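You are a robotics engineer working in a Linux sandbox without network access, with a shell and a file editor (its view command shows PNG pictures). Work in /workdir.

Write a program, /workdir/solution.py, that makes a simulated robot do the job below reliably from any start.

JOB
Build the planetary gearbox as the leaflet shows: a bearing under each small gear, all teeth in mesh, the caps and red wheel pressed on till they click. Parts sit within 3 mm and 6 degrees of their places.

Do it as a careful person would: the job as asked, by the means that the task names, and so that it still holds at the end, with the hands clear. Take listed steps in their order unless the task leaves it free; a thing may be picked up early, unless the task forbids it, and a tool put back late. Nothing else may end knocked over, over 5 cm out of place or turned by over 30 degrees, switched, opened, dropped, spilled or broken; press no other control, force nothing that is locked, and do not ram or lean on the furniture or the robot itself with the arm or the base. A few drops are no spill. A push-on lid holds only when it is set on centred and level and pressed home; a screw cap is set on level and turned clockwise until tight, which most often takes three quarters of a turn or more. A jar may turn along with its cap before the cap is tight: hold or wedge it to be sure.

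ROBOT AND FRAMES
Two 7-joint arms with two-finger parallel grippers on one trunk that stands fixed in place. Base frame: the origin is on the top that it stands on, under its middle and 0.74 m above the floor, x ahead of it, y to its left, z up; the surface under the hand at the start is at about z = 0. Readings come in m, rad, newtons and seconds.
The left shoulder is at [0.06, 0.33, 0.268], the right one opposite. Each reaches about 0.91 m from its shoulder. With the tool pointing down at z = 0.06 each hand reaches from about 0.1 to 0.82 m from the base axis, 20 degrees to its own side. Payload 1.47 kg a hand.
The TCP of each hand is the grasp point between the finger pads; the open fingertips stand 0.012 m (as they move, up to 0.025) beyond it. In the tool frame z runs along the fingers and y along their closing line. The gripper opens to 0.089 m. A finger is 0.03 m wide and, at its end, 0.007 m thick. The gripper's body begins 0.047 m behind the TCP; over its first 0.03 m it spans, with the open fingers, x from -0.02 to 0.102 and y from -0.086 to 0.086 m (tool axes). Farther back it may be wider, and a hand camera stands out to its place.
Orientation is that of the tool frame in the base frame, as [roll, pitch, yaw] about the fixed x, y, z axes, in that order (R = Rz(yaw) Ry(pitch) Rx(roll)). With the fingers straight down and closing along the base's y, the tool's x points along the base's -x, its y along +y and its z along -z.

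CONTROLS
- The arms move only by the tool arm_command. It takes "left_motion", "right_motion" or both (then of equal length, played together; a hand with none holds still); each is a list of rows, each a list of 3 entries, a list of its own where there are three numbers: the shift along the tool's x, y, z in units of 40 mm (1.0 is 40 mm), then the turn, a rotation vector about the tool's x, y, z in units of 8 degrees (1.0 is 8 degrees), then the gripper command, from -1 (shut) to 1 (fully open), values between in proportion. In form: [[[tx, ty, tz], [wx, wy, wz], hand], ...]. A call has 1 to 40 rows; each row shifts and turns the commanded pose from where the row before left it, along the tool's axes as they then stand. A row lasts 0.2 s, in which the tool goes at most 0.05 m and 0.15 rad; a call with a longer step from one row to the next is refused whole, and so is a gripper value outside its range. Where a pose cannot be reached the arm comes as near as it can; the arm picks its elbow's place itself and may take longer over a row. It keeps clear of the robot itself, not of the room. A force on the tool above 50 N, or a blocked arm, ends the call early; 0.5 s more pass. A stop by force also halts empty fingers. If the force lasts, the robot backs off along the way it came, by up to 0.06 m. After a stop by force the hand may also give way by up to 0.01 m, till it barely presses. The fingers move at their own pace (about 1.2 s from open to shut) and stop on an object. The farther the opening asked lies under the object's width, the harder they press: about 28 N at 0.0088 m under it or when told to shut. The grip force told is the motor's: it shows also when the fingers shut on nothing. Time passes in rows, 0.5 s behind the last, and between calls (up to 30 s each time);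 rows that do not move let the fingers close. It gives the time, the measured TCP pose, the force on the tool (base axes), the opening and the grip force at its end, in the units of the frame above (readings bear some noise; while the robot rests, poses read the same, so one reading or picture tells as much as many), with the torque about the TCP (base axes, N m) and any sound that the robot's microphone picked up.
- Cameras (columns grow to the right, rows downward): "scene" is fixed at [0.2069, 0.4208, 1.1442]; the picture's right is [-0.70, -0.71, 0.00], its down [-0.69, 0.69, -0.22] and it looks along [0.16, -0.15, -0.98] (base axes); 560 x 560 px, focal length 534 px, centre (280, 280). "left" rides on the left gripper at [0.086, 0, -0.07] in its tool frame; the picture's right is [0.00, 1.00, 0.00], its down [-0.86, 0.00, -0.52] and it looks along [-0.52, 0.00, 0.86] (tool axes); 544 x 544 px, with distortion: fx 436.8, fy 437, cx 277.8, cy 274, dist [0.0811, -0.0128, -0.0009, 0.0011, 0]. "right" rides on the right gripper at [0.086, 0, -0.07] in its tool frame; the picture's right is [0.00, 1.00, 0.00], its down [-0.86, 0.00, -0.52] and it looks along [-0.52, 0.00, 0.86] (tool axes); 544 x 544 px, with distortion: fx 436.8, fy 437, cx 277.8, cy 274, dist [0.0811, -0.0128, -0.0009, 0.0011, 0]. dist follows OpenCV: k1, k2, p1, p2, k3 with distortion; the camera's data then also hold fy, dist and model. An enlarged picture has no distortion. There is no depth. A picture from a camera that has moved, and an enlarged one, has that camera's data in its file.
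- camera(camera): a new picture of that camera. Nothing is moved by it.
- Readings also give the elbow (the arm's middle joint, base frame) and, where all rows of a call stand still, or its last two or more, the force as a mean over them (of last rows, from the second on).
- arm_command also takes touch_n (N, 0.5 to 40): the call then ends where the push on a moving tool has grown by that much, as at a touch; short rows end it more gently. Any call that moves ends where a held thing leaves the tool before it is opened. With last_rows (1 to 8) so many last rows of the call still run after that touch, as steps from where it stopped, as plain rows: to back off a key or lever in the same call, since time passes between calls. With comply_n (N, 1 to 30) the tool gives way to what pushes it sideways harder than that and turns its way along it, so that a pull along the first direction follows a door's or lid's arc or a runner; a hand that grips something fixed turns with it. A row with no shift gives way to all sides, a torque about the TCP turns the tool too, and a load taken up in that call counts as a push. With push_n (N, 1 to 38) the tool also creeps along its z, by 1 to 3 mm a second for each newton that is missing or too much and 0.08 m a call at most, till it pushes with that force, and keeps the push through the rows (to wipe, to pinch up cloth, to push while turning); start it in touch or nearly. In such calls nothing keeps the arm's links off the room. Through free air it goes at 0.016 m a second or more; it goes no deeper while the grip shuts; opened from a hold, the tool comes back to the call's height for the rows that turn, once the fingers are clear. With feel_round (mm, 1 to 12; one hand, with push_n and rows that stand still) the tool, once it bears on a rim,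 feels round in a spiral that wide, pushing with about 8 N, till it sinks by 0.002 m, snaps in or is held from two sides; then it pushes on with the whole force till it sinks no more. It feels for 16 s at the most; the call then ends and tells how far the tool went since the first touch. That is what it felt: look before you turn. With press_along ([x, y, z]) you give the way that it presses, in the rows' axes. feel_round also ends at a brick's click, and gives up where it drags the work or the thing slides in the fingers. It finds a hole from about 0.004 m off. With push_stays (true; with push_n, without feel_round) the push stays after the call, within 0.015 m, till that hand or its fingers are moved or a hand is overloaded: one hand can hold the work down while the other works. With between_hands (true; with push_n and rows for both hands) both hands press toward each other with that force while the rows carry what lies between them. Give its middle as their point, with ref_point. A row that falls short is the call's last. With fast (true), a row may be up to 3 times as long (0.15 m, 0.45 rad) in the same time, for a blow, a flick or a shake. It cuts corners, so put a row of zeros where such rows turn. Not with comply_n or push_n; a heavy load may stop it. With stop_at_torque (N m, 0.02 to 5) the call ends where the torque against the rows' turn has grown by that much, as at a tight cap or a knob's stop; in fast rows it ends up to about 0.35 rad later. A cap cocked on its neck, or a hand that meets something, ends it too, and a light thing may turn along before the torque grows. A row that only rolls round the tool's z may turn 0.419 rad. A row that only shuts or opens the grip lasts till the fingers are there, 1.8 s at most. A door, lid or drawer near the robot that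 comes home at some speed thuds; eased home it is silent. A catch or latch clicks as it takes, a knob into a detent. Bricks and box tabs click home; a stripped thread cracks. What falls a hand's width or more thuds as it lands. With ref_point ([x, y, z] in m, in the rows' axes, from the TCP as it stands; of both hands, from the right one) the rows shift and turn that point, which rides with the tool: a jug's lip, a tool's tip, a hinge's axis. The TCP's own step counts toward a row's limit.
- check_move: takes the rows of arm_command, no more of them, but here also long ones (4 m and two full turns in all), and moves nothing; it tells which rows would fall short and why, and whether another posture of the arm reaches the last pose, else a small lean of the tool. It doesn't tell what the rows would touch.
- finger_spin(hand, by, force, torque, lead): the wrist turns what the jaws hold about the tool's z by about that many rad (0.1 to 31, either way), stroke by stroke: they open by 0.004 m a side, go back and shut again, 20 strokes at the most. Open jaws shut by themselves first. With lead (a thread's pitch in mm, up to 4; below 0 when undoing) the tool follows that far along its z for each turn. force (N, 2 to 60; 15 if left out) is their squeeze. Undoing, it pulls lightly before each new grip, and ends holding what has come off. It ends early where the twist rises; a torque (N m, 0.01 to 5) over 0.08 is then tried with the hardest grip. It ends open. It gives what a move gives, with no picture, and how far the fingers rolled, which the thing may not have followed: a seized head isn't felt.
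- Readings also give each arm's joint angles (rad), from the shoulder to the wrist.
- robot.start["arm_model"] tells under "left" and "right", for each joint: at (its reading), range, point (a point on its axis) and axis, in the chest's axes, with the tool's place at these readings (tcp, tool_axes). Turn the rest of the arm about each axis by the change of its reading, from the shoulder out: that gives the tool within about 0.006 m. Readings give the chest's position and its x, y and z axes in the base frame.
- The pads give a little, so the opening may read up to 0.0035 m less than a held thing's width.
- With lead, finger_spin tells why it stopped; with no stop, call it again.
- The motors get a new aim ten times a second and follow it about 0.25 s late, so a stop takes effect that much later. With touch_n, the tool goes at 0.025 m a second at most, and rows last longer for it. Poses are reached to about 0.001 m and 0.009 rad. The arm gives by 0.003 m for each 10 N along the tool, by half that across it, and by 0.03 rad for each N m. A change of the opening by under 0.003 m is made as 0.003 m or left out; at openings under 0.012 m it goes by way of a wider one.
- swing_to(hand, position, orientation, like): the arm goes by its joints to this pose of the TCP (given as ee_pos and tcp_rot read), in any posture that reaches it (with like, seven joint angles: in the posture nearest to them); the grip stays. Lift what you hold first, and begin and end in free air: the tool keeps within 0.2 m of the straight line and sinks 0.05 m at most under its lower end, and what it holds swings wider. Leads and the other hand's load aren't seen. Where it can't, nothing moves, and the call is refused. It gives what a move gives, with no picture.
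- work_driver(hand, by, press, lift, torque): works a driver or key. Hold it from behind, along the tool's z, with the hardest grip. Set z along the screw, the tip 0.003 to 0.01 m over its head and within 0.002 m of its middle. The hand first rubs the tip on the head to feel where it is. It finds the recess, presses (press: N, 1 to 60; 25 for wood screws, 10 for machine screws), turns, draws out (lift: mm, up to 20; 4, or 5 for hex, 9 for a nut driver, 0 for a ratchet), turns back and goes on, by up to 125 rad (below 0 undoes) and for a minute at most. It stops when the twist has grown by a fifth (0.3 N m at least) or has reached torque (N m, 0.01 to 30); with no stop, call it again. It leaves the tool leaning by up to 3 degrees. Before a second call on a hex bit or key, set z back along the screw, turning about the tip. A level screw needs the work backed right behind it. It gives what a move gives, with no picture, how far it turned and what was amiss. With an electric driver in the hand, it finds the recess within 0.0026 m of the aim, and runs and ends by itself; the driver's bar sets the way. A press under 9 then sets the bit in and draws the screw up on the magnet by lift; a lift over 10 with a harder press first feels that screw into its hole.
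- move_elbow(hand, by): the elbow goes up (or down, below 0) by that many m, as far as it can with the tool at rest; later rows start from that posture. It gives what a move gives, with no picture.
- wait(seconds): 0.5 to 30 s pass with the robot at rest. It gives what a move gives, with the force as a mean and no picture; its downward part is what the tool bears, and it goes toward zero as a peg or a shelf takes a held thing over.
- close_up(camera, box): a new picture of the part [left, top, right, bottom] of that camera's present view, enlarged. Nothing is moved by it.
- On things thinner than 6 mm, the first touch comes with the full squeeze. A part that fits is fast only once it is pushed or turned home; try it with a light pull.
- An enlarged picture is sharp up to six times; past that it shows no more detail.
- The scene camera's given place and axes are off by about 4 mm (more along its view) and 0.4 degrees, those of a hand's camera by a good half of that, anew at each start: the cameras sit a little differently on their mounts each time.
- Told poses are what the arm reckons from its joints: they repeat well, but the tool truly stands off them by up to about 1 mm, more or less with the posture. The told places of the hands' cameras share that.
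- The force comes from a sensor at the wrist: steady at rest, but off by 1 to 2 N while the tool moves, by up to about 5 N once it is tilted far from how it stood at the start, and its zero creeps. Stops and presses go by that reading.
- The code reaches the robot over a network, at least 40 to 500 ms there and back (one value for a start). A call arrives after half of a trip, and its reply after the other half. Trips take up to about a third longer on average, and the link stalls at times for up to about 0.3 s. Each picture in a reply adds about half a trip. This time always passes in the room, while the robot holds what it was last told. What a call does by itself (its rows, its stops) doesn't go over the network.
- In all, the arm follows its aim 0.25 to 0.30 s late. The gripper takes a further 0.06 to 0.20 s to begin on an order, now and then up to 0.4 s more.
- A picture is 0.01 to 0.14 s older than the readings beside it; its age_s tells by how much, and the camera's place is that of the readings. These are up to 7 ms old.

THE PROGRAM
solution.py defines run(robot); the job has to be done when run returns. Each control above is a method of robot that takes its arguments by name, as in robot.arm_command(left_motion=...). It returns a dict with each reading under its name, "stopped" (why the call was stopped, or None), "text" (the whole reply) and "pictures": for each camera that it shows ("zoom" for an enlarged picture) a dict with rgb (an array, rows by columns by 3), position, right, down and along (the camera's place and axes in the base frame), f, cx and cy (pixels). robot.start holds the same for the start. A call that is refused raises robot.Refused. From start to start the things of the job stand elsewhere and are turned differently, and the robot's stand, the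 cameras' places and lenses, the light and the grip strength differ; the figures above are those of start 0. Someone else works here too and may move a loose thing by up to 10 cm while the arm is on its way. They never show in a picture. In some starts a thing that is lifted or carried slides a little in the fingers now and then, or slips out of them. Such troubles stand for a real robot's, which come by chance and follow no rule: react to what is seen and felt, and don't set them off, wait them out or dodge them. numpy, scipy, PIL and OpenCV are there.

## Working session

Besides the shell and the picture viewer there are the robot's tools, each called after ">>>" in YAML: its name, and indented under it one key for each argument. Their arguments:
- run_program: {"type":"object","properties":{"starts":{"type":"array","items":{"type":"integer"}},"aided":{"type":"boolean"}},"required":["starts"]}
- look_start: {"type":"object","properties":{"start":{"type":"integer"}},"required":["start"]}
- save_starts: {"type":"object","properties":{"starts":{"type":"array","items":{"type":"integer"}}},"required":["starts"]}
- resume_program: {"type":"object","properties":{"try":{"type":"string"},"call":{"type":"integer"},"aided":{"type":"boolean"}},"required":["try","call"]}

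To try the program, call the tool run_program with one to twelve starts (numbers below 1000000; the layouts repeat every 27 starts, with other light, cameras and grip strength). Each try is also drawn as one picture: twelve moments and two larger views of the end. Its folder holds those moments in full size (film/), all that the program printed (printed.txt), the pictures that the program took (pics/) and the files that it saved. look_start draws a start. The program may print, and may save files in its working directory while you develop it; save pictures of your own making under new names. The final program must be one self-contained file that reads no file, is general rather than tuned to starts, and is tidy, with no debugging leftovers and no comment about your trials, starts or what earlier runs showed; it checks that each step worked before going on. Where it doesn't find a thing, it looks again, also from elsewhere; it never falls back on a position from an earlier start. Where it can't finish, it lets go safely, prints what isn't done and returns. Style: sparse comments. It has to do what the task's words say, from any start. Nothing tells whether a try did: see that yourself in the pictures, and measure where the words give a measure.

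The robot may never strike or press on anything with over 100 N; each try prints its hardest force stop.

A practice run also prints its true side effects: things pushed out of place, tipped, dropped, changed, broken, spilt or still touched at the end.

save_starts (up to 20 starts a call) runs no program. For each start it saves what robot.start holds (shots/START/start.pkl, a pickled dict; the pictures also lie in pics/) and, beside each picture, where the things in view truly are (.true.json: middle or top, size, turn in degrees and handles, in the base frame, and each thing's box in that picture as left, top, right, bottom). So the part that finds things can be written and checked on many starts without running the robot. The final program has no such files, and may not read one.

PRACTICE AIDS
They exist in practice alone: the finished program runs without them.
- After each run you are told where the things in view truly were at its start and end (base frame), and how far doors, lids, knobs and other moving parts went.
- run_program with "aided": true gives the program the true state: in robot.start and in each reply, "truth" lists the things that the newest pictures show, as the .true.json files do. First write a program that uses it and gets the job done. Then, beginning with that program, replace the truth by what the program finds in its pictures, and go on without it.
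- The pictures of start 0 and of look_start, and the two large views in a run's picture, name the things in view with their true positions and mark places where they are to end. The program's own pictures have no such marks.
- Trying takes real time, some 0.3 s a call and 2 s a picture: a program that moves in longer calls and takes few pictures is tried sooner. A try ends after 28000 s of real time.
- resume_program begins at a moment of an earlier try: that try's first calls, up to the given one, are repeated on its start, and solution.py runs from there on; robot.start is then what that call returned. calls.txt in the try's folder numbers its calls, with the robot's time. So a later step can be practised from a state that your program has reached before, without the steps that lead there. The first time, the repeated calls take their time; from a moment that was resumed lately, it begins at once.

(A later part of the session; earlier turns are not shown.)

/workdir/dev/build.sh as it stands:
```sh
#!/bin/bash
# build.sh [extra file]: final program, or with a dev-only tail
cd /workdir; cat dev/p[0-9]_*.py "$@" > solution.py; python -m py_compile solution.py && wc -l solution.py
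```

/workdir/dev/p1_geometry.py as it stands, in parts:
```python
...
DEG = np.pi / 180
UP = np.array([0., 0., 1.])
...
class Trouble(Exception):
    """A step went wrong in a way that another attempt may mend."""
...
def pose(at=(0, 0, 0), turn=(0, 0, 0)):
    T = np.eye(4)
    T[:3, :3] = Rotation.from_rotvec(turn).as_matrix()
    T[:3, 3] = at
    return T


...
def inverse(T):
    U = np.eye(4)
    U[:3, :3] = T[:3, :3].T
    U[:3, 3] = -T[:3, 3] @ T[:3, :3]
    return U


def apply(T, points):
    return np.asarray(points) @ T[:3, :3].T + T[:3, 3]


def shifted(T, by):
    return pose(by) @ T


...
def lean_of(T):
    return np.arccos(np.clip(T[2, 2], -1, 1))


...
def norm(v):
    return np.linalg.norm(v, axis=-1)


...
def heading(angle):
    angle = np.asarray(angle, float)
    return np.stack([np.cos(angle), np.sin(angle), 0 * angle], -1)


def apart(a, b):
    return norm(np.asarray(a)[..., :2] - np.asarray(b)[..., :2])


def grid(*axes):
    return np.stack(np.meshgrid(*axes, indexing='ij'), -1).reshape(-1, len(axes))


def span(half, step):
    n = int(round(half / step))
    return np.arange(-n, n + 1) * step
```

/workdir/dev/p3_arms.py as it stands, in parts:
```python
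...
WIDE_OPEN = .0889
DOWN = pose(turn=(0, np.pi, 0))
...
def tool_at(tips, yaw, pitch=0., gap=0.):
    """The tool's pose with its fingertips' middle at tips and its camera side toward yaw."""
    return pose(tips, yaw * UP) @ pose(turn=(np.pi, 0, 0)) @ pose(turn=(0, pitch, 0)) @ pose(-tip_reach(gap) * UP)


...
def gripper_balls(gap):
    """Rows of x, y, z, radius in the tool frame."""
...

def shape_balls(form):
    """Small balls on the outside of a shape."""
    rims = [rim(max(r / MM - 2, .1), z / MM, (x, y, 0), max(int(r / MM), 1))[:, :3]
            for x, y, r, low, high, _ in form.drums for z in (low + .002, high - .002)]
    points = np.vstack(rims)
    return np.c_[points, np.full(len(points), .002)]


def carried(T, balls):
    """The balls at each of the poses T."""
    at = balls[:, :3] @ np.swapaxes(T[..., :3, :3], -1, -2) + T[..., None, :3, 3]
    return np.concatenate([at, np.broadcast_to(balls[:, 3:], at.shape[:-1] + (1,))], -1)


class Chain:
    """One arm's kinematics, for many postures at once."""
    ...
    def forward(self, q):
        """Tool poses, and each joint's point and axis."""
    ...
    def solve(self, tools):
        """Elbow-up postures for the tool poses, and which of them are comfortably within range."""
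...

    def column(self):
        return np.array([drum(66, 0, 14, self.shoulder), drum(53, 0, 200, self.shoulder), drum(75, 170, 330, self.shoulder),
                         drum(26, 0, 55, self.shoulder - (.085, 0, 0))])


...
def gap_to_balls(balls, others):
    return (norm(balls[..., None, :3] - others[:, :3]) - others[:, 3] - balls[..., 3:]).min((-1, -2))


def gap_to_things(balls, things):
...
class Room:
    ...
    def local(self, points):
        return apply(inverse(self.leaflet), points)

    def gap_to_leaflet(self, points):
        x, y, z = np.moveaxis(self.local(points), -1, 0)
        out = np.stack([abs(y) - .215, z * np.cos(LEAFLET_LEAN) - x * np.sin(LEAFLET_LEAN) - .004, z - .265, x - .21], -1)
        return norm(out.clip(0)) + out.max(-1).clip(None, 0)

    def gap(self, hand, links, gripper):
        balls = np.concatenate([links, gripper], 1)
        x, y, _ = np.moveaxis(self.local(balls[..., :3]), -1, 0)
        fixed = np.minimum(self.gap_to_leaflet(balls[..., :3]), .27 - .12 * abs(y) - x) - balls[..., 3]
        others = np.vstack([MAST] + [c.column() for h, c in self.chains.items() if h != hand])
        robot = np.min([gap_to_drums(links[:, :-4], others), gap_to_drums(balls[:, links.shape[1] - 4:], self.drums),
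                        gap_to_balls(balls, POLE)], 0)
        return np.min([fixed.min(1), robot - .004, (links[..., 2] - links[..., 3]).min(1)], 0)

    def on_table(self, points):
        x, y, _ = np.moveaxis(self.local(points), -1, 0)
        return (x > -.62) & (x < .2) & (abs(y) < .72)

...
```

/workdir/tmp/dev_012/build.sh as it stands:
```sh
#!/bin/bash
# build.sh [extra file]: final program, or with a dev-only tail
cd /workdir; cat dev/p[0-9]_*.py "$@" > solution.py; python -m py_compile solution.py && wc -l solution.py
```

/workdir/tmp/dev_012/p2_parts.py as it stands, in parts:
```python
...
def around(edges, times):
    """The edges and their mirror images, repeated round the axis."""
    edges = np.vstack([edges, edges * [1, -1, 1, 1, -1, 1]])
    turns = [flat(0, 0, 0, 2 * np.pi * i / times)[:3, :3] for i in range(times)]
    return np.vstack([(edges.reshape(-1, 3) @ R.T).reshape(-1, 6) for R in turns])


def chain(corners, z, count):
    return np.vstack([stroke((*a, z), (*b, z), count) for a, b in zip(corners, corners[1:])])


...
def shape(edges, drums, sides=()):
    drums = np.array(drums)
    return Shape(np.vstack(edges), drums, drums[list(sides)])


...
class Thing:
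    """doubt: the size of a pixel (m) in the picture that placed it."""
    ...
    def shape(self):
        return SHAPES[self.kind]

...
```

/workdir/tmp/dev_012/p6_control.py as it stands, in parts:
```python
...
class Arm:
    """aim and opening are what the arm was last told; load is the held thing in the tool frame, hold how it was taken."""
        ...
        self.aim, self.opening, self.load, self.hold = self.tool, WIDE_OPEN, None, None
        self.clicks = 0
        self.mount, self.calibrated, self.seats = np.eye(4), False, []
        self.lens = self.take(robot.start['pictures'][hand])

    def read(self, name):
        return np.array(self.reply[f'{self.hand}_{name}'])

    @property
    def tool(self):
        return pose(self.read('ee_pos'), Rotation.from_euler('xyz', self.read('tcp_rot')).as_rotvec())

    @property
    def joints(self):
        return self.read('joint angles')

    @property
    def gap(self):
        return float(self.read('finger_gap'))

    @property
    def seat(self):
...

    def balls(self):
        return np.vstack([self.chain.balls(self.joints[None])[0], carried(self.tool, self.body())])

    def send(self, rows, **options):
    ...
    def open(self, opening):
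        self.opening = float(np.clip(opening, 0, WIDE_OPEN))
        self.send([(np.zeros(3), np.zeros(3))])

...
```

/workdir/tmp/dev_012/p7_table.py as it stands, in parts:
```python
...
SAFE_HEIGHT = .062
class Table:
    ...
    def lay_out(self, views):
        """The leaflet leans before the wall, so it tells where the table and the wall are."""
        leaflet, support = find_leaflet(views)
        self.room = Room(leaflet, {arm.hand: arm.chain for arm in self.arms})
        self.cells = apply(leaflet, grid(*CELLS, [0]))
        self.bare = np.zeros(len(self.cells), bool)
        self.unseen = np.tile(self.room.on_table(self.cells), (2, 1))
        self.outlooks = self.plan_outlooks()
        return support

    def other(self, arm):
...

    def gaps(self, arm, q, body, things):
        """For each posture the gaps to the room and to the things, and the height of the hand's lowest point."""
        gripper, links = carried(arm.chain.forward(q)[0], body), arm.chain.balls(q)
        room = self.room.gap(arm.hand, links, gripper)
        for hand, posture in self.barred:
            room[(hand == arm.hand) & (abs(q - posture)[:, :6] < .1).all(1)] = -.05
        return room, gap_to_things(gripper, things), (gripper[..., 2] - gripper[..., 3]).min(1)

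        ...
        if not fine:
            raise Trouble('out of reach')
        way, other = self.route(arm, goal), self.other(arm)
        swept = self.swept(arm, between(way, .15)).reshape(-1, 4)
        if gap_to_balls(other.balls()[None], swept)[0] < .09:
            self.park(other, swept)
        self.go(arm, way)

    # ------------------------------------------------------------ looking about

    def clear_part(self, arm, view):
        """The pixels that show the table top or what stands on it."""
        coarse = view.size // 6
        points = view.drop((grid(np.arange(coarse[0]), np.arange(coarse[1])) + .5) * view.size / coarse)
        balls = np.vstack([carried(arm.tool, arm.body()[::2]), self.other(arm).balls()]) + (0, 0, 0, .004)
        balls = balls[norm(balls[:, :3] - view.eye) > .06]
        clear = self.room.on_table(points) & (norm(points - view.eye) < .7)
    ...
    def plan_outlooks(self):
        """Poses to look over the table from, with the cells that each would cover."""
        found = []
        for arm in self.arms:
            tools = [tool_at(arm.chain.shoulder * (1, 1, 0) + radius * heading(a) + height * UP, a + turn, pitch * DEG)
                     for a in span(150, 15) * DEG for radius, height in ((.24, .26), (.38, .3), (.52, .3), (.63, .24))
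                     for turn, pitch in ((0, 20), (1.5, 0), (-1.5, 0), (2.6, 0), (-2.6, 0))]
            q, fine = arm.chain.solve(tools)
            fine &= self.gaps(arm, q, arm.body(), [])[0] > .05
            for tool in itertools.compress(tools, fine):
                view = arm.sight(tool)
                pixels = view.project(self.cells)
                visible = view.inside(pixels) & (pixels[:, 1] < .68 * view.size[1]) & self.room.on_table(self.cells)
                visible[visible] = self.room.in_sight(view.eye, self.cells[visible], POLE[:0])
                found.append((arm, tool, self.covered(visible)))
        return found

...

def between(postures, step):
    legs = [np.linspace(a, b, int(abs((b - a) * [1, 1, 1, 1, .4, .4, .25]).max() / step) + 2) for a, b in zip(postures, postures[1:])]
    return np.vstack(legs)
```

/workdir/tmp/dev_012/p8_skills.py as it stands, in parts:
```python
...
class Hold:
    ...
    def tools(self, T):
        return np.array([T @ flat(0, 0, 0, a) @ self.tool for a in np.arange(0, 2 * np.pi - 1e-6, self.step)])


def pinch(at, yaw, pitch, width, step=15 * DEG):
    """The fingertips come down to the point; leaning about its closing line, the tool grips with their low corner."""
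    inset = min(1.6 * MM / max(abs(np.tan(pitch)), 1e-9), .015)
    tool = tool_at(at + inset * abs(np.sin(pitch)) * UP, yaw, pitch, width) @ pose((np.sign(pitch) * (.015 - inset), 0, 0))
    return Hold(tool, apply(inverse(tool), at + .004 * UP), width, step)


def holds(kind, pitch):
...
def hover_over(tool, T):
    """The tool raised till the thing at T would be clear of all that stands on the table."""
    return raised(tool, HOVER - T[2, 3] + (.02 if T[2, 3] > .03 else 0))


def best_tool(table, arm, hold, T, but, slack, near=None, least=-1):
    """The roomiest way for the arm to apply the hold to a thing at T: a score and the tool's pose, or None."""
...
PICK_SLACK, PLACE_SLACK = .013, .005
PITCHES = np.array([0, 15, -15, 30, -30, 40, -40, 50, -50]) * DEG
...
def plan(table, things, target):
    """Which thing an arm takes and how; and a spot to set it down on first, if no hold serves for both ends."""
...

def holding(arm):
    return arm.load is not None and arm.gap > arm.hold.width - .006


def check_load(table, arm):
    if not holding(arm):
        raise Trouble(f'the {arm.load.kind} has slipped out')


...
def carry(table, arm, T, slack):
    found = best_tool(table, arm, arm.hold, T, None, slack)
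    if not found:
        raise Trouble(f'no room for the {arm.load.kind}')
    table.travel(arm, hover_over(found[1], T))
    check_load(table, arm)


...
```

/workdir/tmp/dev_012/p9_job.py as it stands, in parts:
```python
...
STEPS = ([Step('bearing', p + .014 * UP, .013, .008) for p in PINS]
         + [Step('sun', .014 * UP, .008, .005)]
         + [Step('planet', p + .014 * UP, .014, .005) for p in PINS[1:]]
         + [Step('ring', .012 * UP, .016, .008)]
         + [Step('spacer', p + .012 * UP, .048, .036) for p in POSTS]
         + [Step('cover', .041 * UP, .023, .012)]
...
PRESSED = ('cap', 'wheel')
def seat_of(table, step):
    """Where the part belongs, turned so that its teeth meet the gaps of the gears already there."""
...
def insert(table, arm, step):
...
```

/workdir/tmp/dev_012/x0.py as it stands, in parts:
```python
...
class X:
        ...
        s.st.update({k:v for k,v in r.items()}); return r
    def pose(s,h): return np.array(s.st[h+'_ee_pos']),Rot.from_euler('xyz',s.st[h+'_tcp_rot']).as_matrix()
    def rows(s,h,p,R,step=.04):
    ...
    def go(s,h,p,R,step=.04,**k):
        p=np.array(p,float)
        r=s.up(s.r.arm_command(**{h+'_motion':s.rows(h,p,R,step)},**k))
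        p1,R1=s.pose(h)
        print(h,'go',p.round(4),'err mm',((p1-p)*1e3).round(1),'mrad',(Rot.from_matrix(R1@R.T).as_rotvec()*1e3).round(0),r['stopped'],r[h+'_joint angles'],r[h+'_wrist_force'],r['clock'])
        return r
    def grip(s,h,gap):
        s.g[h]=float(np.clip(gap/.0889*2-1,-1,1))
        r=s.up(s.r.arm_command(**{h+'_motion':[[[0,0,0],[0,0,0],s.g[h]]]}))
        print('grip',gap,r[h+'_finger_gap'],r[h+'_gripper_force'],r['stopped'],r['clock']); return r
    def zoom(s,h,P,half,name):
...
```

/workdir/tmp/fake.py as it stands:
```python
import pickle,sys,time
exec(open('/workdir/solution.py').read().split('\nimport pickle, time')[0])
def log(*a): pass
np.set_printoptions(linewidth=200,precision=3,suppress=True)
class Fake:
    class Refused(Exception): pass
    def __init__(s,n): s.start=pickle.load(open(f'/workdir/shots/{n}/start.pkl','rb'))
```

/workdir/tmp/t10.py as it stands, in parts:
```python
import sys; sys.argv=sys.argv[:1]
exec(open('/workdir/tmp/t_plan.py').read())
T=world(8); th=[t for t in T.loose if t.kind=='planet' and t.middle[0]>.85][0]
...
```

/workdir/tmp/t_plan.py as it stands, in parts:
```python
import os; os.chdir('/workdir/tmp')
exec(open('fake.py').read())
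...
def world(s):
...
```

```bash
cd /workdir; python - <<'E'
def sub(f,a,b):
    s=open(f).read(); assert s.count(a)==1,(f,a,s.count(a)); open(f,'w').write(s.replace(a,b))
f='dev/p3_arms.py'
sub(f,'''        balls = np.concatenate([links, gripper], 1)
        x, y, _''','''        links = links[:, 1:]
        balls = np.concatenate([links, gripper], 1)
        x, y, _''')
sub(f,'''    def column(self):''','''    def around(self, radius, height, azimuth, turn, pitch=0.):
        """A tool pose by its place round the shoulder; turn is that of the camera's side from outward."""
        return tool_at(self.shoulder * (1, 1, 0) + radius * heading(azimuth) + height * UP, azimuth + turn, pitch)

    def column(self):''')
f='dev/p6_control.py'
sub(f,'''    def balls(self):
        return np.vstack([self.chain.balls(self.joints[None])[0], carried(self.tool, self.body())])
''','''    def balls(self, q=None):
        """A few large balls round the whole arm, as it stands or for each of the postures."""
        if q is None:
            return self.balls(self.joints[None])[0]
        load = [(*self.load.middle, self.load.shape.radius + .005)] if self.load else []
        return np.concatenate([self.chain.balls(q), carried(self.chain.forward(q)[0], np.array(GRIPPER_HULL + load))], 1)
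''')
sub('dev/p3_arms.py','''def shape_balls(form):''','''GRIPPER_HULL = [(0, 0, -.02, .06), (0, 0, -.1, .075), (.085, 0, -.085, .035), (0, 0, -.175, .05)]


def shape_balls(form):''')
f='dev/p7_table.py'
s=open(f).read()
a=s.index('    def gaps(self'); b=s.index('    # ------------------------------------------------------------ looking about')
s=s[:a]+'''    def gaps(self, arm, q, body, things, other=None):
        """For each posture the gaps to the room and to the things, and the height of the hand's lowest point."""
        gripper, links = carried(arm.chain.forward(q)[0], body), arm.chain.balls(q)
        room = self.room.gap(arm.hand, links, gripper)
        if other is not None:
            room = np.minimum(room, gap_to_balls(np.concatenate([links, gripper], 1), other.balls()))
        for hand, posture in self.barred:
            room[(hand == arm.hand) & (distance(q, posture) < .15)] = -.05
        return room, gap_to_things(gripper, things), (gripper[..., 2] - gripper[..., 3]).min(1)

    def plan_stations(self, arm):
        """Postures in the open, to pass through and to wait in."""
        places = ((.25, .16), (.25, .3), (.38, .16), (.38, .32), (.52, .16), (.52, .3), (.64, .2))
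        q, fine = arm.chain.solve([arm.chain.around(*place, azimuth, turn) for place in places
                                   for azimuth in span(160, 20) * DEG for turn in span(2.4, 1.2)])
        return q[fine & (self.gaps(arm, q, arm.body(), [])[0] > .02)]

    def route(self, arm, goal, other=None):
        """The postures to swing through on the way to the goal posture."""
        ends, things, body = np.array([arm.joints, goal]), self.things(), arm.body()

        def gap(q):
            room, near, low = self.gaps(arm, q, body, things, other)
            return np.min([room, near + .005, low - SAFE_HEIGHT + .02], 0)

        # A way may be as tight as its ends are, but only close to them.
        tight = gap(ends).clip(-.02) - .003
        roomy = lambda q: gap(q) > (tight + .03 * distance(q[:, None], ends)).min(1).clip(None, .02)
        free = lambda a, b: roomy(between([a, b], .06)[1:]).all()
        if free(*ends):
            return ends
        steps = [(*shift, height) for shift in grid(span(.07, .07), span(.07, .07)) for height in (.02, .12)]
        q, fine = arm.chain.solve([shifted(T, step) for T in arm.chain.forward(ends)[0] for step in steps])
        nodes = np.vstack([q[fine], self.stations[arm.hand]])
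        way = shortest_way(np.vstack([ends, nodes[roomy(nodes)]]), free)
        if way is None:
            raise Trouble(f'the {arm.hand} arm finds no free way')
        return way

    def go(self, arm, way):
        """Swings in short legs, which keep to the way. A refused leg is halved till the refused posture is known."""
        legs = [q for a, b in zip(way, way[1:]) for q in np.linspace(a, b, int(abs(b - a)[0] / 1.1) + 2)[1:]]
        while legs:
            try:
                if not arm.swing(legs[0]):
                    raise Trouble(f'the {arm.hand} arm was stopped on its way')
                legs.pop(0)
            except self.robot.Refused:
                log('REFUSED', arm.hand, arm.joints, legs[0], self.other(arm).joints)
                if distance(arm.joints, legs[0]) < .1:
                    self.barred.append((arm.hand, legs[0]))
                    raise Trouble(f'the {arm.hand} arm would meet the robot')
                legs.insert(0, (arm.joints + legs[0]) / 2)

    def park(self, arm, swept):
        """Takes the arm well clear of the swept balls; the shoulder, which cannot go far, need not be as clear."""
        def ease(q):
            balls = arm.balls(q)
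            wanted = np.minimum(.03 + .015 * np.arange(balls.shape[1]), .1)
            return (gap_to_balls(balls.reshape(-1, 1, 4), swept).reshape(len(q), -1) / wanted).min(1)

        now = ease(arm.joints[None])[0]
        if now > 1:
            return
        q = self.stations[arm.hand]
        eased = np.concatenate([ease(some) for some in np.array_split(q, 20)])
        q, eased = q[eased > now + .1], eased[eased > now + .1]
        for i in np.argsort(.12 * distance(q, arm.joints) - eased.clip(None, 2))[:24:4]:
            with contextlib.suppress(Trouble):
                return self.go(arm, self.route(arm, q[i], self.other(arm)))

    def travel(self, arm, tool):
        """Takes the hand to a pose in free air, with the other arm out of its way."""
        (goal,), (fine,) = arm.chain.solve([tool])
        if not fine:
            raise Trouble(f'the {arm.hand} arm cannot reach there')
        other = self.other(arm)
        for last in (False, False, True):
            try:
                way = self.route(arm, goal)
                self.park(other, arm.balls(between(way, .2)).reshape(-1, 4))
                if self.gaps(arm, goal[None], arm.body(), [], other)[0] < -.015:
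                    raise Trouble(f'the {other.hand} arm is in the way')
                return self.go(arm, self.route(arm, goal, other))
            except Trouble as trouble:
                log('travel:', trouble)
                if last or arm.load and not arm.holding or self.gaps(arm, goal[None], arm.body(), [])[0] < -.015:
                    self.barred.append((arm.hand, goal))
                    raise
                self.park(arm, other.balls())

'''+s[b:]
s=s.replace('''        self.outlooks = self.plan_outlooks()
''','''        self.outlooks = self.plan_outlooks()
        self.stations = {arm.hand: self.plan_stations(arm) for arm in self.arms}
''')
s=s.replace('''tool_at(arm.chain.shoulder * (1, 1, 0) + radius * heading(a) + height * UP, a + turn, pitch * DEG)
                     for a in span(150, 15) * DEG for radius, height in ((.24, .26), (.38, .3), (.52, .3), (.63, .24))''','''arm.chain.around(*place, azimuth, turn, pitch * DEG)
                     for azimuth in span(150, 15) * DEG for place in ((.24, .26), (.38, .3), (.52, .3), (.63, .24))''')
a=s.index('def between(')
s=s[:a]+'''def distance(a, b):
    """How far apart two postures are; the wrist's joints move less of the arm."""
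    return norm((a - b) * [1, 1, 1, .7, .4, .4, .3])


def between(postures, step):
    return np.vstack([np.linspace(a, b, int(distance(a, b) / step) + 2) for a, b in zip(postures, postures[1:])])


def shortest_way(nodes, free):
    """From the first node to the second by free legs. Legs are tested only as they come into question."""
    lengths = distance(nodes[:, None], nodes)
    costs = np.where(lengths < .9, lengths + lengths ** 2 + .1, 0)
    tested = set()
    for _ in range(200):
        before = dijkstra(costs, indices=1, return_predecessors=True)[1]
        if before[0] < 0:
            break
        way = [0]
        while way[-1] != 1:
            way.append(before[way[-1]])
        for i, j in zip(way, way[1:]):
            if (i, j) not in tested and not free(nodes[i], nodes[j]):
                costs[i, j] = costs[j, i] = 0
                break
            tested.add((i, j))
        else:
            short = [0]
            while short[-1] != 1:
                ahead = way[way.index(short[-1]) + 1:]
                short.append(next((j for j in ahead[:0:-1] if free(nodes[short[-1]], nodes[j])), ahead[0]))
            return nodes[short]
    return None
'''
open(f,'w').write(s)
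sub('dev/p6_control.py','''    @property
    def seat(self):''','''    @property
    def holding(self):
        return self.load is not None and self.gap > self.hold.width - .006

    @property
    def seat(self):''')
sub('dev/p8_skills.py','''def holding(arm):
    return arm.load is not None and arm.gap > arm.hold.width - .006


''','')
sub('dev/p8_skills.py','if not holding(arm):','if not arm.holding:')
sub('dev/p9_job.py','not holding(arm)','not arm.holding')
E
dev/build.sh dev/e_log.py
cat > tmp/t_move.py <<'E'
import os,sys; os.chdir('/workdir/tmp'); args=sys.argv[1:]; sys.argv=sys.argv[:1]
exec(open('t_plan.py').read())
EV=[]
def log(*a): EV.append(' '.join(map(str,a))[:60])
def put(arm,q=None,T=None):
    if q is None: q=arm.chain.solve([T])[0][0]
    T=arm.chain.forward(q[None])[0][0]; arm.reply=dict(arm.reply); h=arm.hand
    arm.reply[h+'_joint angles']=q; arm.reply[h+'_ee_pos']=T[:3,3]; arm.reply[h+'_tcp_rot']=Rotation.from_matrix(T[:3,:3]).as_euler('xyz'); arm.aim=T
def setgap(arm,g): arm.reply=dict(arm.reply); arm.reply[arm.hand+'_finger_gap']=min(g,WIDE_OPEN)
N=[0]; W=[1]
def swing(arm,q):
    N[0]+=1; W[0]=min(W[0],T.gaps(arm,between([arm.joints,q],.05),arm.body(),[],T.other(arm))[0].min()); put(arm,q); return True
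Arm.swing=swing
for s in map(int,args):
    T=world(s); T.stations={a.hand:T.plan_stations(a) for a in T.arms}; out=[]; t0=time.time(); N[0]=0; W[0]=1; EV.clear()
    for step in STEPS:
        kind=step.kind; place=inverse(T.base.pose)@seat_of(T,step); things=[t for t in T.loose if t.kind==kind]; w='?'; target=T.base.pose@place
        if things:
            w=''
            for i in range(6):
                try:
                    thing,arm,hold,tool,spot=plan(T,things,target)
                    p=round(lean_of(tool@DOWN)/DEG); w+=arm.hand[0]+(str(p) if p else '')
                    setgap(arm,hold.width+PICK_SLACK); T.travel(arm,hover_over(tool,thing.pose))
                    arm.hold=replace(hold,tool=inverse(thing.pose)@tool); arm.load=Thing(kind,inverse(arm.hold.tool)); setgap(arm,hold.width); T.loose.remove(thing)
                    try: carry(T,arm,target if spot is None else spot,PLACE_SLACK if spot is None else PICK_SLACK)
                    except Trouble: T.loose.append(thing); raise
                    finally: arm.load=None
                    if spot is None: break
                    thing.pose=spot; T.loose.append(thing)
                except Trouble as e: w+='!'; EV.append(str(e))
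            else: w+='FAIL'
        T.built.append(Thing(kind,target)); T.barred.clear()
        if kind in PRESSED: w+='+' if any(best_tool(T,a,pinch(.016*UP,0,p,0.),T.built[-1].pose,T.built[-1],0.) for p in PITCHES for a in T.arms) else 'NOPRESS'
        out.append(w)
    print(s,' '.join(out),'|',round(time.time()-t0),'s',N[0],'swings',round(W[0]*1000),set(EV) or '',flush=True)
E
export OMP_NUM_THREADS=1 OPENBLAS_NUM_THREADS=1; (timeout 560 python tmp/t_move.py $(seq 0 2 26) > tmp/m0.txt 2>&1 &  timeout 560 python tmp/t_move.py $(seq 1 2 26) > tmp/m1.txt 2>&1; wait); sort -n tmp/m0.txt tmp/m1.txt | cut -c1-260
```

```text
1787 solution.py
0 l l l l l l l l15l l l l l l15l r r30r+ ?+ ?+ ?+ ?+ | 13 s 47 swings 7 
1 l l lr l l l lr l l l l r15 !!!!!!FAIL r r+ ?+ ?+ ?+ ?+ | 68 s 63 swings 20 {'no way to bring a spacer to its place'}
2 l l r r l r l30r l30r r r r r15 l l l+ ?+ ?+ ?+ ?+ | 15 s 77 swings 14 
3 l l l l l15l l r r15r l l r l ? l l+ r+ ?+ ?+ ?+ | 14 s 67 swings 18 
4 l l l l l l l ? l r r r l40l l l+ l15l+ ?+ ?+ ?+ | 11 s 48 swings 10 
5 l l r r l l lr l15l l r r r r r l30l+ ?+ ?+ ?+ ?+ | 15 s 79 swings 12 
6 l l l15r l l30l l lr ? l l l l15 r r r+ r+ ?+ ?+ ?+ | 14 s 83 swings 20 
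7 r r l l l l l l l r r l15r r15r r r+ ?+ ?+ ?+ ?+ | 9 s 48 swings 8 
8 r r!r!r!r!r!r!FAIL r r r15r l l r40r l l l l l!l!l l l+ ?+ ?+ ?+ ?+ | 55 s 46 swings -13 {'the left arm is in the way', 'the right arm is in the way', 'travel: the right arm is in the way', 'travel: the left arm is in the way'}
9 l l l l r!r!r15!r15!r15!l30FAIL r l l30l l l r r r r r+ ?+ ?+ ?+ ?+ | 36 s 57 swings 19 {'travel: the right arm finds no free way', 'the right arm finds no free way'}
10 l r r l l l l l30r r r r r ? r r+ r+ ?+ ?+ ?+ | 10 s 55 swings 12 
11 l l l l l r l l l r l l l l lr+ ?+ ?+ ?+ ?+ | 15 s 53 swings 6 
12 r r r r l l r l l r r15l l15l l15l l r+ ?+ ?+ ?+ ?+ | 14 s 68 swings 19 
13 l l l l l15l l r r r r r r r r r+ ?+ ?+ ?+ ?+ | 6 s 45 swings 9 
14 l l l l l l l r l r r l r r r+ ?+ ?+ ?+ ?+ | 10 s 55 swings 21 
15 l l l l l30l l l l l l r r r r r+ ?+ ?+ ?+ ?+ | 13 s 37 swings -8 
16 l l l l l l l l30l l r r l30l ? l l+ r+ ?+ ?+ ?+ | 11 s 51 swings 21 
17 l l r r l l l l15r r r r r15 l15l l l+ ?+ ?+ ?+ ?+ | 18 s 66 swings -1 
18 l l l l l l r l l r r ? ? r r+ r+ r+ ?+ ?+ | 12 s 53 swings 22 
19 l l l l l l l l l r r r l15l l r+ ?+ ?+ ?+ ?+ | 13 s 55 swings 12 
20 l l l l r r l15l ? l r r r r15r r r+ r15r+ ?+ ?+ ?+ | 10 s 58 swings 21 
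21 l l l l l l l l15l l l l r ? r r+ r+ ?+ ?+ ?+ | 7 s 42 swings 18 
22 l l l l l l l r r r r l l15l l l+ ?+ ?+ ?+ ?+ | 10 s 49 swings 21 
23 r r r r r r l l15l l l!l!l!l!l!l!FAIL l!l!l!l!l!l!FAIL l!l!l!l!l!l!FAIL l!l!l!l!l!l!FAIL l l+ ?+ ?+ ?+ ?+ | 61 s 29 swings 24 {'the right arm is in the way', 'travel: the right arm is in the way'}
24 l l l l l l l l l r r!r!r!r!l!r l ? l r+ r15r+ ?+ ?+ ?+ | 57 s 45 swings -13 {'the left arm finds no free way', 'the left arm is in the way', 'travel: the left arm finds no free way', 'travel: the left arm is in the way'}
25 r r r l l l l l l l r l r40r r l+ ?+ ?+ ?+ ?+ | 15 s 69 swings 17 
26 l l l l l l l l l l r r15l ? l l+ r15l+ ?+ ?+ ?+ | 12 s 56 swings 11 
```

```bash
cd /workdir; cat > tmp/t21.py <<'E'
import sys,os; os.chdir('/workdir/tmp')
src=open('t_move.py').read()
src=src.replace("except Trouble as e: w+='!'; EV.append(str(e))","except Trouble as e: w+='!'; dbg(e)")
def dbg(e):
    print(s,kind,e,'thing',thing.middle,'target',target[:3,3],'sh',T.room.local(np.array([a.chain.shoulder for a in T.arms]))[:,:2].ravel())
    if not T.barred: 
        return
    goal=T.barred[-1][1]; T.barred.clear(); o=T.other(arm)
    G=arm.chain.forward(goal[None])[0][0]
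    print(' goal',G[:3,3],goal,'gaps',np.ravel(T.gaps(arm,goal[None],arm.body(),[])), 'here',arm.joints,np.ravel(T.gaps(arm,arm.joints[None],arm.body(),[],o)))
    B=np.vstack([arm.chain.balls(goal[None])[0],carried(G,arm.body())])
    print(' other',o.joints,gap_to_balls(o.balls()[:,None],B))
    st=T.stations[o.hand]; g=np.array([gap_to_balls(b[None],B)[0] for b in o.balls(st)]); az=np.round(st[:,0]*o.chain.signs[0]/DEG/20)*20
    print(' best by azimuth',{int(a):round(g[az==a].max()*1000) for a in np.unique(az)})
    raise SystemExit
exec(src)
E
for s in 8 9 23 24; do python tmp/t21.py $s; done 2>&1 | cut -c1-300
```

```text
8 bearing the left arm is in the way thing [ 0.647 -0.138  0.016] target [0.559 0.146 0.015] sh [-0.592 -0.424  0.064 -0.493]
 goal [0.559 0.146 0.111] [ 0.763  0.924  0.     0.996  0.     1.221 -0.459] gaps [0.105 1.    0.086] here [ 0.316  0.613  0.     1.528 -0.     1.001  0.124] [0.074 1.    0.086]
 other [ 1.518 -0.386 -1.042  2.168 -0.356  1.201 -2.496] [ 0.373  0.366  0.377  0.393  0.416  0.443  0.391  0.413  0.376  0.329  0.283  0.237  0.191  0.145  0.101  0.079  0.055  0.029  0.005 -0.013 -0.029  0.071  0.012]
 best by azimuth {-160: 362, -140: 331, -120: 251, -100: 170, -80: 136, -60: 120, -40: 115, -20: 133, 0: 178, 20: 253, 40: 286, 60: 285, 80: 292, 100: 306, 120: 323, 140: 343, 160: 363}
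9 sun the right arm finds no free way thing [-0.022 -0.099  0.025] target [ 0.319 -0.111  0.015] sh [-0.146  0.539 -0.552  0.019]
 goal [-0.022 -0.099  0.126] [ 1.913 -0.692  0.     2.94  -0.     0.893 -2.137] gaps [0.013 1.    0.101] here [ 1.461 -0.726 -1.119  2.171 -0.653  1.386 -2.538] [0.073 1.    0.229]
 other [ 1.058  0.384  0.     1.888 -0.     0.869  0.011] [0.251 0.293 0.274 0.263 0.261 0.267 0.223 0.246 0.228 0.205 0.189 0.179 0.178 0.177 0.182 0.196 0.206 0.215 0.219 0.237 0.202 0.242 0.213]
 best by azimuth {-160: 295, -140: 204, -120: 93, -100: 64, -80: 98, -60: 188, -40: 235, -20: 226, 0: 225, 20: 233, 40: 194, 60: 144, 80: 125, 100: 273, 120: 324, 140: 328, 160: 317}
23 spacer the right arm is in the way thing [ 0.067 -0.137  0.015] target [0.429 0.169 0.013] sh [-0.593 -0.221  0.061 -0.313]
 goal [ 0.067 -0.137  0.12 ] [ 1.556  0.137  0.     2.208 -0.     0.797  0.701] gaps [0.038 1.    0.095] here [ 0.49   0.001  0.     2.395 -0.     0.746 -0.452] [0.218 1.    0.09 ]
 other [-0.     0.142  0.     1.591 -0.     1.408  0.   ] [-0.018  0.067  0.064  0.078  0.106  0.144  0.14   0.214  0.235  0.253  0.276  0.303  0.334  0.368  0.405  0.442  0.475  0.468  0.457  0.406  0.42   0.53   0.459]
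 best by azimuth {-160: 50, -20: -15, 0: -18, 20: -15, 40: -3, 60: 15, 80: -39, 100: -33, 140: 80, 160: 77}
24 spacer the left arm is in the way thing [0.212 0.262 0.015] target [0.473 0.228 0.013] sh [-0.491 -0.156  0.022 -0.571]
 goal [0.212 0.262 0.12 ] [1.319 0.579 0.    1.556 0.    1.007 1.128] gaps [0.033 1.    0.095] here [ 0.979  0.468  0.     1.733  0.     0.941 -0.522] [0.116 1.    0.095]
 other [-0.349  0.207  0.     1.914  0.     1.021  0.   ] [-0.018  0.034  0.021  0.031  0.059  0.099  0.072  0.146  0.143  0.137  0.142  0.155  0.176  0.203  0.235  0.276  0.312  0.31   0.289  0.252  0.246  0.362  0.296]
 best by azimuth {-160: 59, -140: 60, -120: 43, -100: 13, -80: -52, -60: 15, -40: 40, -20: 21, 0: 1, 20: -18, 40: -31, 60: -37, 80: -40, 100: -32, 120: -16, 140: 5, 160: 25}
```

```bash
cd /workdir; cat > tmp/ed.py <<'E'
def sub(f,a,b):
    import glob
    f=glob.glob(f'/workdir/dev/{f}*.py')[0]
    s=open(f).read(); assert s.count(a)==1,(f,a,s.count(a)); open(f,'w').write(s.replace(a,b))
def cut(f,a,b,new):
    import glob
    f=glob.glob(f'/workdir/dev/{f}*.py')[0]
    s=open(f).read(); assert s.count(a)==1,(f,a,s.count(a)); i=s.index(a); j=s.index(b,i+1) if b else len(s); open(f,'w').write(s[:i]+new+s[j:])
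E
python - <<'E'
exec(open('tmp/ed.py').read())
sub('p3',"robot - .004, ","robot + .003, ")
sub('p7',"""    costs = np.where(lengths < .9, lengths + lengths ** 2 + .1, 0)
""","""    near = lengths <= np.percentile(lengths, 8, axis=1).clip(.9)
    costs = np.where(near | near.T, lengths + lengths ** 2 + .1, 0)
""")
cut('p7',"        for last in (False, False, True):","    # ------------------------------------------------------------ looking","""        for attempt in range(3):
            try:
                way = self.route(arm, goal) if attempt < 2 else [goal, goal]
                self.park(other, arm.balls(between(way, .2)).reshape(-1, 4))
                if self.gaps(arm, goal[None], arm.body(), [], other)[0] < -.02:
                    raise Trouble(f'the {other.hand} arm is in the way')
                return self.go(arm, self.route(arm, goal, other))
            except Trouble as trouble:
                log('travel:', trouble)
                if attempt == 2 or self.gaps(arm, goal[None], arm.body(), [])[0] < -.02:
                    self.barred.append((arm.hand, goal))
                    raise
                self.park(arm, np.array([[*other.chain.shoulder, .55]]))

""")
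sub('p7',"""        q, eased = q[eased > now + .1], eased[eased > now + .1]
        for i in np.argsort(.12 * distance(q, arm.joints) - eased.clip(None, 2))[:24:4]:
            with contextlib.suppress(Trouble):
                return self.go(arm, self.route(arm, q[i], self.other(arm)))
""","""        q = q[np.argsort(.12 * distance(q, arm.joints) - eased.clip(None, 2) + 9 * (eased < now + .1))][:(eased >= now + .1).sum()]
        for _ in range(4):
            if len(q):
                with contextlib.suppress(Trouble):
                    return self.go(arm, self.route(arm, q[0], self.other(arm)))
                q = q[abs(q[:, 0] - q[0, 0]) > .5]
""")
E
dev/build.sh dev/e_log.py
export OMP_NUM_THREADS=1 OPENBLAS_NUM_THREADS=1; (timeout 560 python tmp/t_move.py 1 8 9 15 > tmp/m0.txt 2>&1 &  timeout 560 python tmp/t_move.py 23 24 17 > tmp/m1.txt 2>&1; wait); sort -n tmp/m0.txt tmp/m1.txt | cut -c1-260
```

```text
1790 solution.py
1 l l lr l l l lr l l l l r15 l30r r r+ ?+ ?+ ?+ ?+ | 30 s 82 swings 0 
8 r r r r r15r l l r40r l l l l l r l+ ?+ ?+ ?+ ?+ | 11 s 48 swings 3 
9 l l l l r r l r15r r r r r r r r+ ?+ ?+ ?+ ?+ | 22 s 57 swings 12 {'travel: the right arm finds no free way'}
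15 l l l l l30l l l l l l r r r r r+ ?+ ?+ ?+ ?+ | 6 s 37 swings -1 
17 l l r r l l l l15r r r r r l30l l l+ ?+ ?+ ?+ ?+ | 16 s 67 swings 9 
23 r r r r r r l l15l l l l l30l l15!l15!l15!l15!l30!l30!FAIL r l+ ?+ ?+ ?+ ?+ | 63 s 59 swings -3 {'travel: the right arm is in the way', 'the left arm finds no free way', 'travel: the left arm finds no free way', 'the right arm is in the way'}
24 l l l l l l l l l r r l ? l r+ r15r+ ?+ ?+ ?+ | 11 s 52 swings 10 
```

```bash
cd /workdir; python tmp/t21.py 23 2>&1 | cut -c1-300; cat > tmp/t22.py <<'E'
import sys,os; os.chdir('/workdir/tmp'); args=sys.argv[1:]; sys.argv=sys.argv[:1]
exec(open('t_plan.py').read())
ims=[]
for s in map(int,args):
    T=world(s); im=np.full((500,560,3),255,np.uint8); P=lambda p:(int(280-p[1]*330),int(330-p[0]*330))
    for c,b in zip(T.cells,T.room.on_table(T.cells)):
        if b: cv2.circle(im,P(c),1,(200,200,200) if T.room.gap_to_leaflet(c)>0 else (0,0,0),-1)
    for y in span(.8,.02): cv2.circle(im,P(apply(T.room.leaflet,(.27-.12*abs(y),y,0))),2,(255,0,0),-1)
    for d in T.room.drums: cv2.circle(im,P(d),int(d[2]*330),(0,0,0))
    for t in T.things(): cv2.circle(im,P(t.middle),int(t.shape.radius*330),(0,0,255)); cv2.putText(im,t.kind[:2],P(t.middle),0,.35,(0,0,0))
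    ims.append(im)
cv2.imwrite('a.png',np.hstack(ims)[...,::-1])
E
python tmp/t22.py 23 8
```

```text
23 spacer the right arm is in the way thing [ 0.054 -0.206  0.015] target [0.452 0.052 0.013] sh [-0.593 -0.221  0.061 -0.313]
 goal [ 0.055 -0.208  0.123] [ 1.629  0.248  0.     2.107 -0.324  0.629 -2.085] gaps [0.017 1.    0.096] here [-2.094  0.619  0.     1.188  0.     1.335 -1.2  ] [0.039 1.    0.2  ]
 other [ 1.745  0.142  0.     1.591 -0.     1.408  0.   ] [ 0.006  0.03   0.031  0.041  0.069  0.108  0.066  0.149  0.132  0.093  0.056  0.019 -0.015 -0.04  -0.053 -0.048 -0.047 -0.044 -0.024  0.017 -0.016 -0.001 -0.04 ]
 best by azimuth {-160: 29, -20: -52, 0: -57, 20: -55, 40: -49, 60: -35, 80: -34, 100: -53, 140: 41, 160: 52}
```

View /workdir/tmp/a.png

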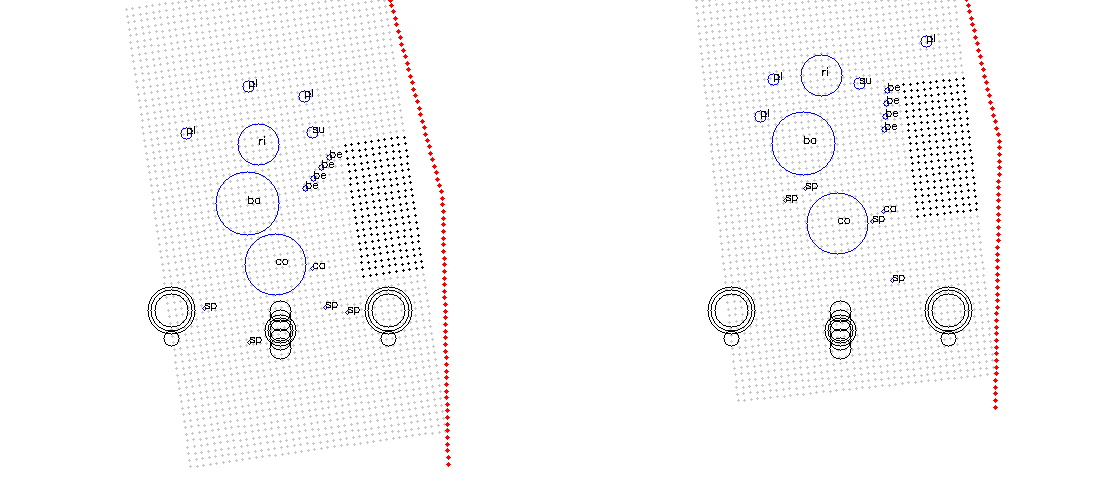

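```bash
cd /workdir; cat > tmp/t23.py <<'E'
import sys,os; os.chdir('/workdir/tmp'); args=sys.argv[1:]; sys.argv=sys.argv[:1]
exec(open('t_plan.py').read())
T=world(23)
thing=min(T.loose,key=lambda t:apart(t.middle,(.054,-.206))); T.loose=[thing]
for arm in T.arms:
    o=T.other(arm)
    for pitch in np.array([0,15,-15,30,-30,40,-40,50,-50,60])*DEG:
        hold=holds('spacer',pitch)[0]; hold.step=5*DEG; tools=hold.tools(thing.pose); hov=np.array([hover_over(t,thing.pose) for t in tools])
        q,f=arm.chain.solve(np.concatenate([tools,hov])); body=gripper_balls(.029)
        room,_,low=T.gaps(arm,q,body,[]); B=np.concatenate([arm.chain.balls(q),carried(np.concatenate([tools,hov]),body)],1)
        bul=lambda az:gap_to_balls(B,np.array([[*(o.chain.shoulder+.06*heading(az*DEG+np.pi/2*o.chain.signs[0])),.095]]))
        m=lambda x:x.reshape(2,-1).min(0); ok=m(f)>0
        if ok.any():
            r=np.where(ok,m(room),-1); i=r.argmax(); j=np.minimum(r,m(bul(60))).argmax(); k=np.minimum(r,m(bul(-20))).argmax()
            print(arm.hand,round(pitch/DEG),ok.sum(),'best room',round(r[i]*1000),'with bulge60',round(min(r[j],m(bul(60))[j])*1000),'-20',round(min(r[k],m(bul(-20))[k])*1000),q[i])
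E
python tmp/t23.py
```

```text
left 0 65 best room -3 with bulge60 -44 -20 -76 [1.582 0.494 0.    1.971 0.    0.677 2.507]
left 15 63 best room 7 with bulge60 -25 -20 -47 [ 1.629  0.447  0.     2.077 -0.46   0.537  1.459]
left -15 68 best room 17 with bulge60 -18 -20 -48 [ 1.608  0.428  0.     2.13  -0.449  0.436 -1.959]
left 30 50 best room 15 with bulge60 -14 -20 -39 [ 1.476  0.435  0.     2.125  1.004  0.553 -1.956]
left -30 60 best room 34 with bulge60 7 -20 -23 [1.596 0.397 0.    2.214 1.314 0.266 1.363]
left 40 53 best room 24 with bulge60 -13 -20 -40 [ 1.385  0.472  0.     2.096  1.178  0.726 -2.248]
left -40 56 best room 38 with bulge60 29 -20 -2 [1.568 0.39  0.    2.225 1.927 0.318 0.823]
left 50 50 best room 40 with bulge60 3 -20 -29 [ 1.397  0.423  0.     2.245  1.778  0.664 -2.519]
left -50 50 best room 40 with bulge60 40 -20 15 [1.397 0.423 0.    2.245 1.778 0.664 0.623]
left 60 40 best room 43 with bulge60 29 -20 -11 [ 1.281  0.496  0.     2.232  1.764  0.912 -2.669]
right 30 8 best room -85 with bulge60 -85 -20 -85 [ 2.044 -0.427  0.     3.081 -0.316  0.971  2.846]
right -30 29 best room -76 with bulge60 -76 -20 -76 [ 1.66  -0.309  0.     2.986 -0.03   0.988 -0.027]
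right 40 6 best room -23 with bulge60 -23 -20 -23 [ 2.497 -0.41   0.     3.14  -0.56   1.024  2.804]
right -40 39 best room -12 with bulge60 -12 -20 -12 [ 1.621 -0.082  0.     2.832 -0.001  1.09  -0.001]
right -50 46 best room 37 with bulge60 37 -20 37 [1.21  0.081 0.    2.743 0.235 1.181 0.095]
```

```bash
cd /workdir; python - <<'E'
exec(open('tmp/ed.py').read())
sub('p7',"""        if other is not None:
            room = np.minimum(room, gap_to_balls(np.concatenate([links, gripper], 1), other.balls()))
        for hand, posture in self.barred:
            room[(hand == arm.hand) & (distance(q, posture) < .15)] = -.05
""","""        # The other arm counts as it stands or, if it is still to make way, by its shoulder turned aside.
        choices = self.shoulders[self.other(arm).hand] if other is None else [other.balls()]
        balls = np.concatenate([links, gripper], 1)
        room = np.minimum(room, np.max([gap_to_balls(balls, choice) for choice in choices], 0) + .005)
        for count, (hand, posture) in enumerate(self.barred, 1):
            room[(hand == arm.hand) & (distance(q, posture) < .15 * count ** .5)] = -.05
""")
sub('p7',"""        return q[fine & (self.gaps(arm, q, arm.body(), [])[0] > .02)]
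""","""        gripper = carried(arm.chain.forward(q)[0], arm.body())
        return q[fine & (self.room.gap(arm.hand, arm.chain.balls(q), gripper) > .02)]

    def plan_shoulders(self, arm):
        \"\"\"Where the shoulder's bulge is with the arm ahead, and turned as far outward as the room lets it.\"\"\"
        q = self.stations[arm.hand]
        outward = np.rint(q[:, 0] * arm.chain.signs[0] * np.sign(arm.chain.shoulder[1]) / (20 * DEG))
        last = next(i for i in range(9) if i + 1 not in outward)
        return arm.chain.balls(q[[abs(outward - i).argmin() for i in (0, last)]])[:, :1]
""")
sub('p7',"""        self.outlooks = self.plan_outlooks()
        self.stations = {arm.hand: self.plan_stations(arm) for arm in self.arms}
""","""        self.stations = {arm.hand: self.plan_stations(arm) for arm in self.arms}
        self.shoulders = {arm.hand: self.plan_shoulders(arm) for arm in self.arms}
        self.outlooks = self.plan_outlooks()
""")
s=open('tmp/t_plan.py').read()
s=s.replace("    return T\n","    T.stations={a.hand:T.plan_stations(a) for a in T.arms}; T.shoulders={a.hand:T.plan_shoulders(a) for a in T.arms}\n    return T\n"); open('tmp/t_plan.py','w').write(s)
E
dev/build.sh dev/e_log.py
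export OMP_NUM_THREADS=1 OPENBLAS_NUM_THREADS=1; (timeout 560 python tmp/t_move.py $(seq 0 2 26) > tmp/m0.txt 2>&1 &  timeout 560 python tmp/t_move.py $(seq 1 2 26) > tmp/m1.txt 2>&1; wait); sort -n tmp/m0.txt tmp/m1.txt | sed 's/?+//g' | grep -E "\{|!|[345]0|Err|NOP" | cut -c1-200
```

```text
1801 solution.py
1 l l lr l l l lr l l l l r15 l30r r r+     | 25 s 83 swings 0 
2 l l l l l r l30r l30r r r r r15 l l l+     | 15 s 66 swings 21 
5 l l r r l l lr l15l l r r r r15 r r30r+     | 11 s 68 swings 11 
6 l l l15r l l30r l lr ? l l l l15 r r r+ r+    | 16 s 93 swings 14 
8 r r r r r15r l l r40r l l l l l15l r l+     | 9 s 51 swings 9 
9 l l l l r r l r15r r r r r r r r+     | 17 s 57 swings 12 {'travel: the right arm finds no free way'}
10 l r r l l l l l30r r r r r ? r r+ r+    | 7 s 57 swings 19 
14 l l l l l l l r l r r l r r r+     | 14 s 58 swings 20 {'travel: the left arm finds no free way'}
15 l l l l l30l l l l l l r r r r r+     | 5 s 37 swings -1 
16 l l l l l l l l30l l r r l30l ? l l+ r+    | 10 s 51 swings 25 
17 l l r r l l l l15r r r r r l30l l l+     | 15 s 66 swings 9 
23 r r r r r r l l15l l l l15l l30l l40!!!!!!FAIL r l+     | 50 s 60 swings -17 {'the left arm finds no free way', 'no way to bring a spacer to its place', 'travel: the left arm finds no free way'}
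```

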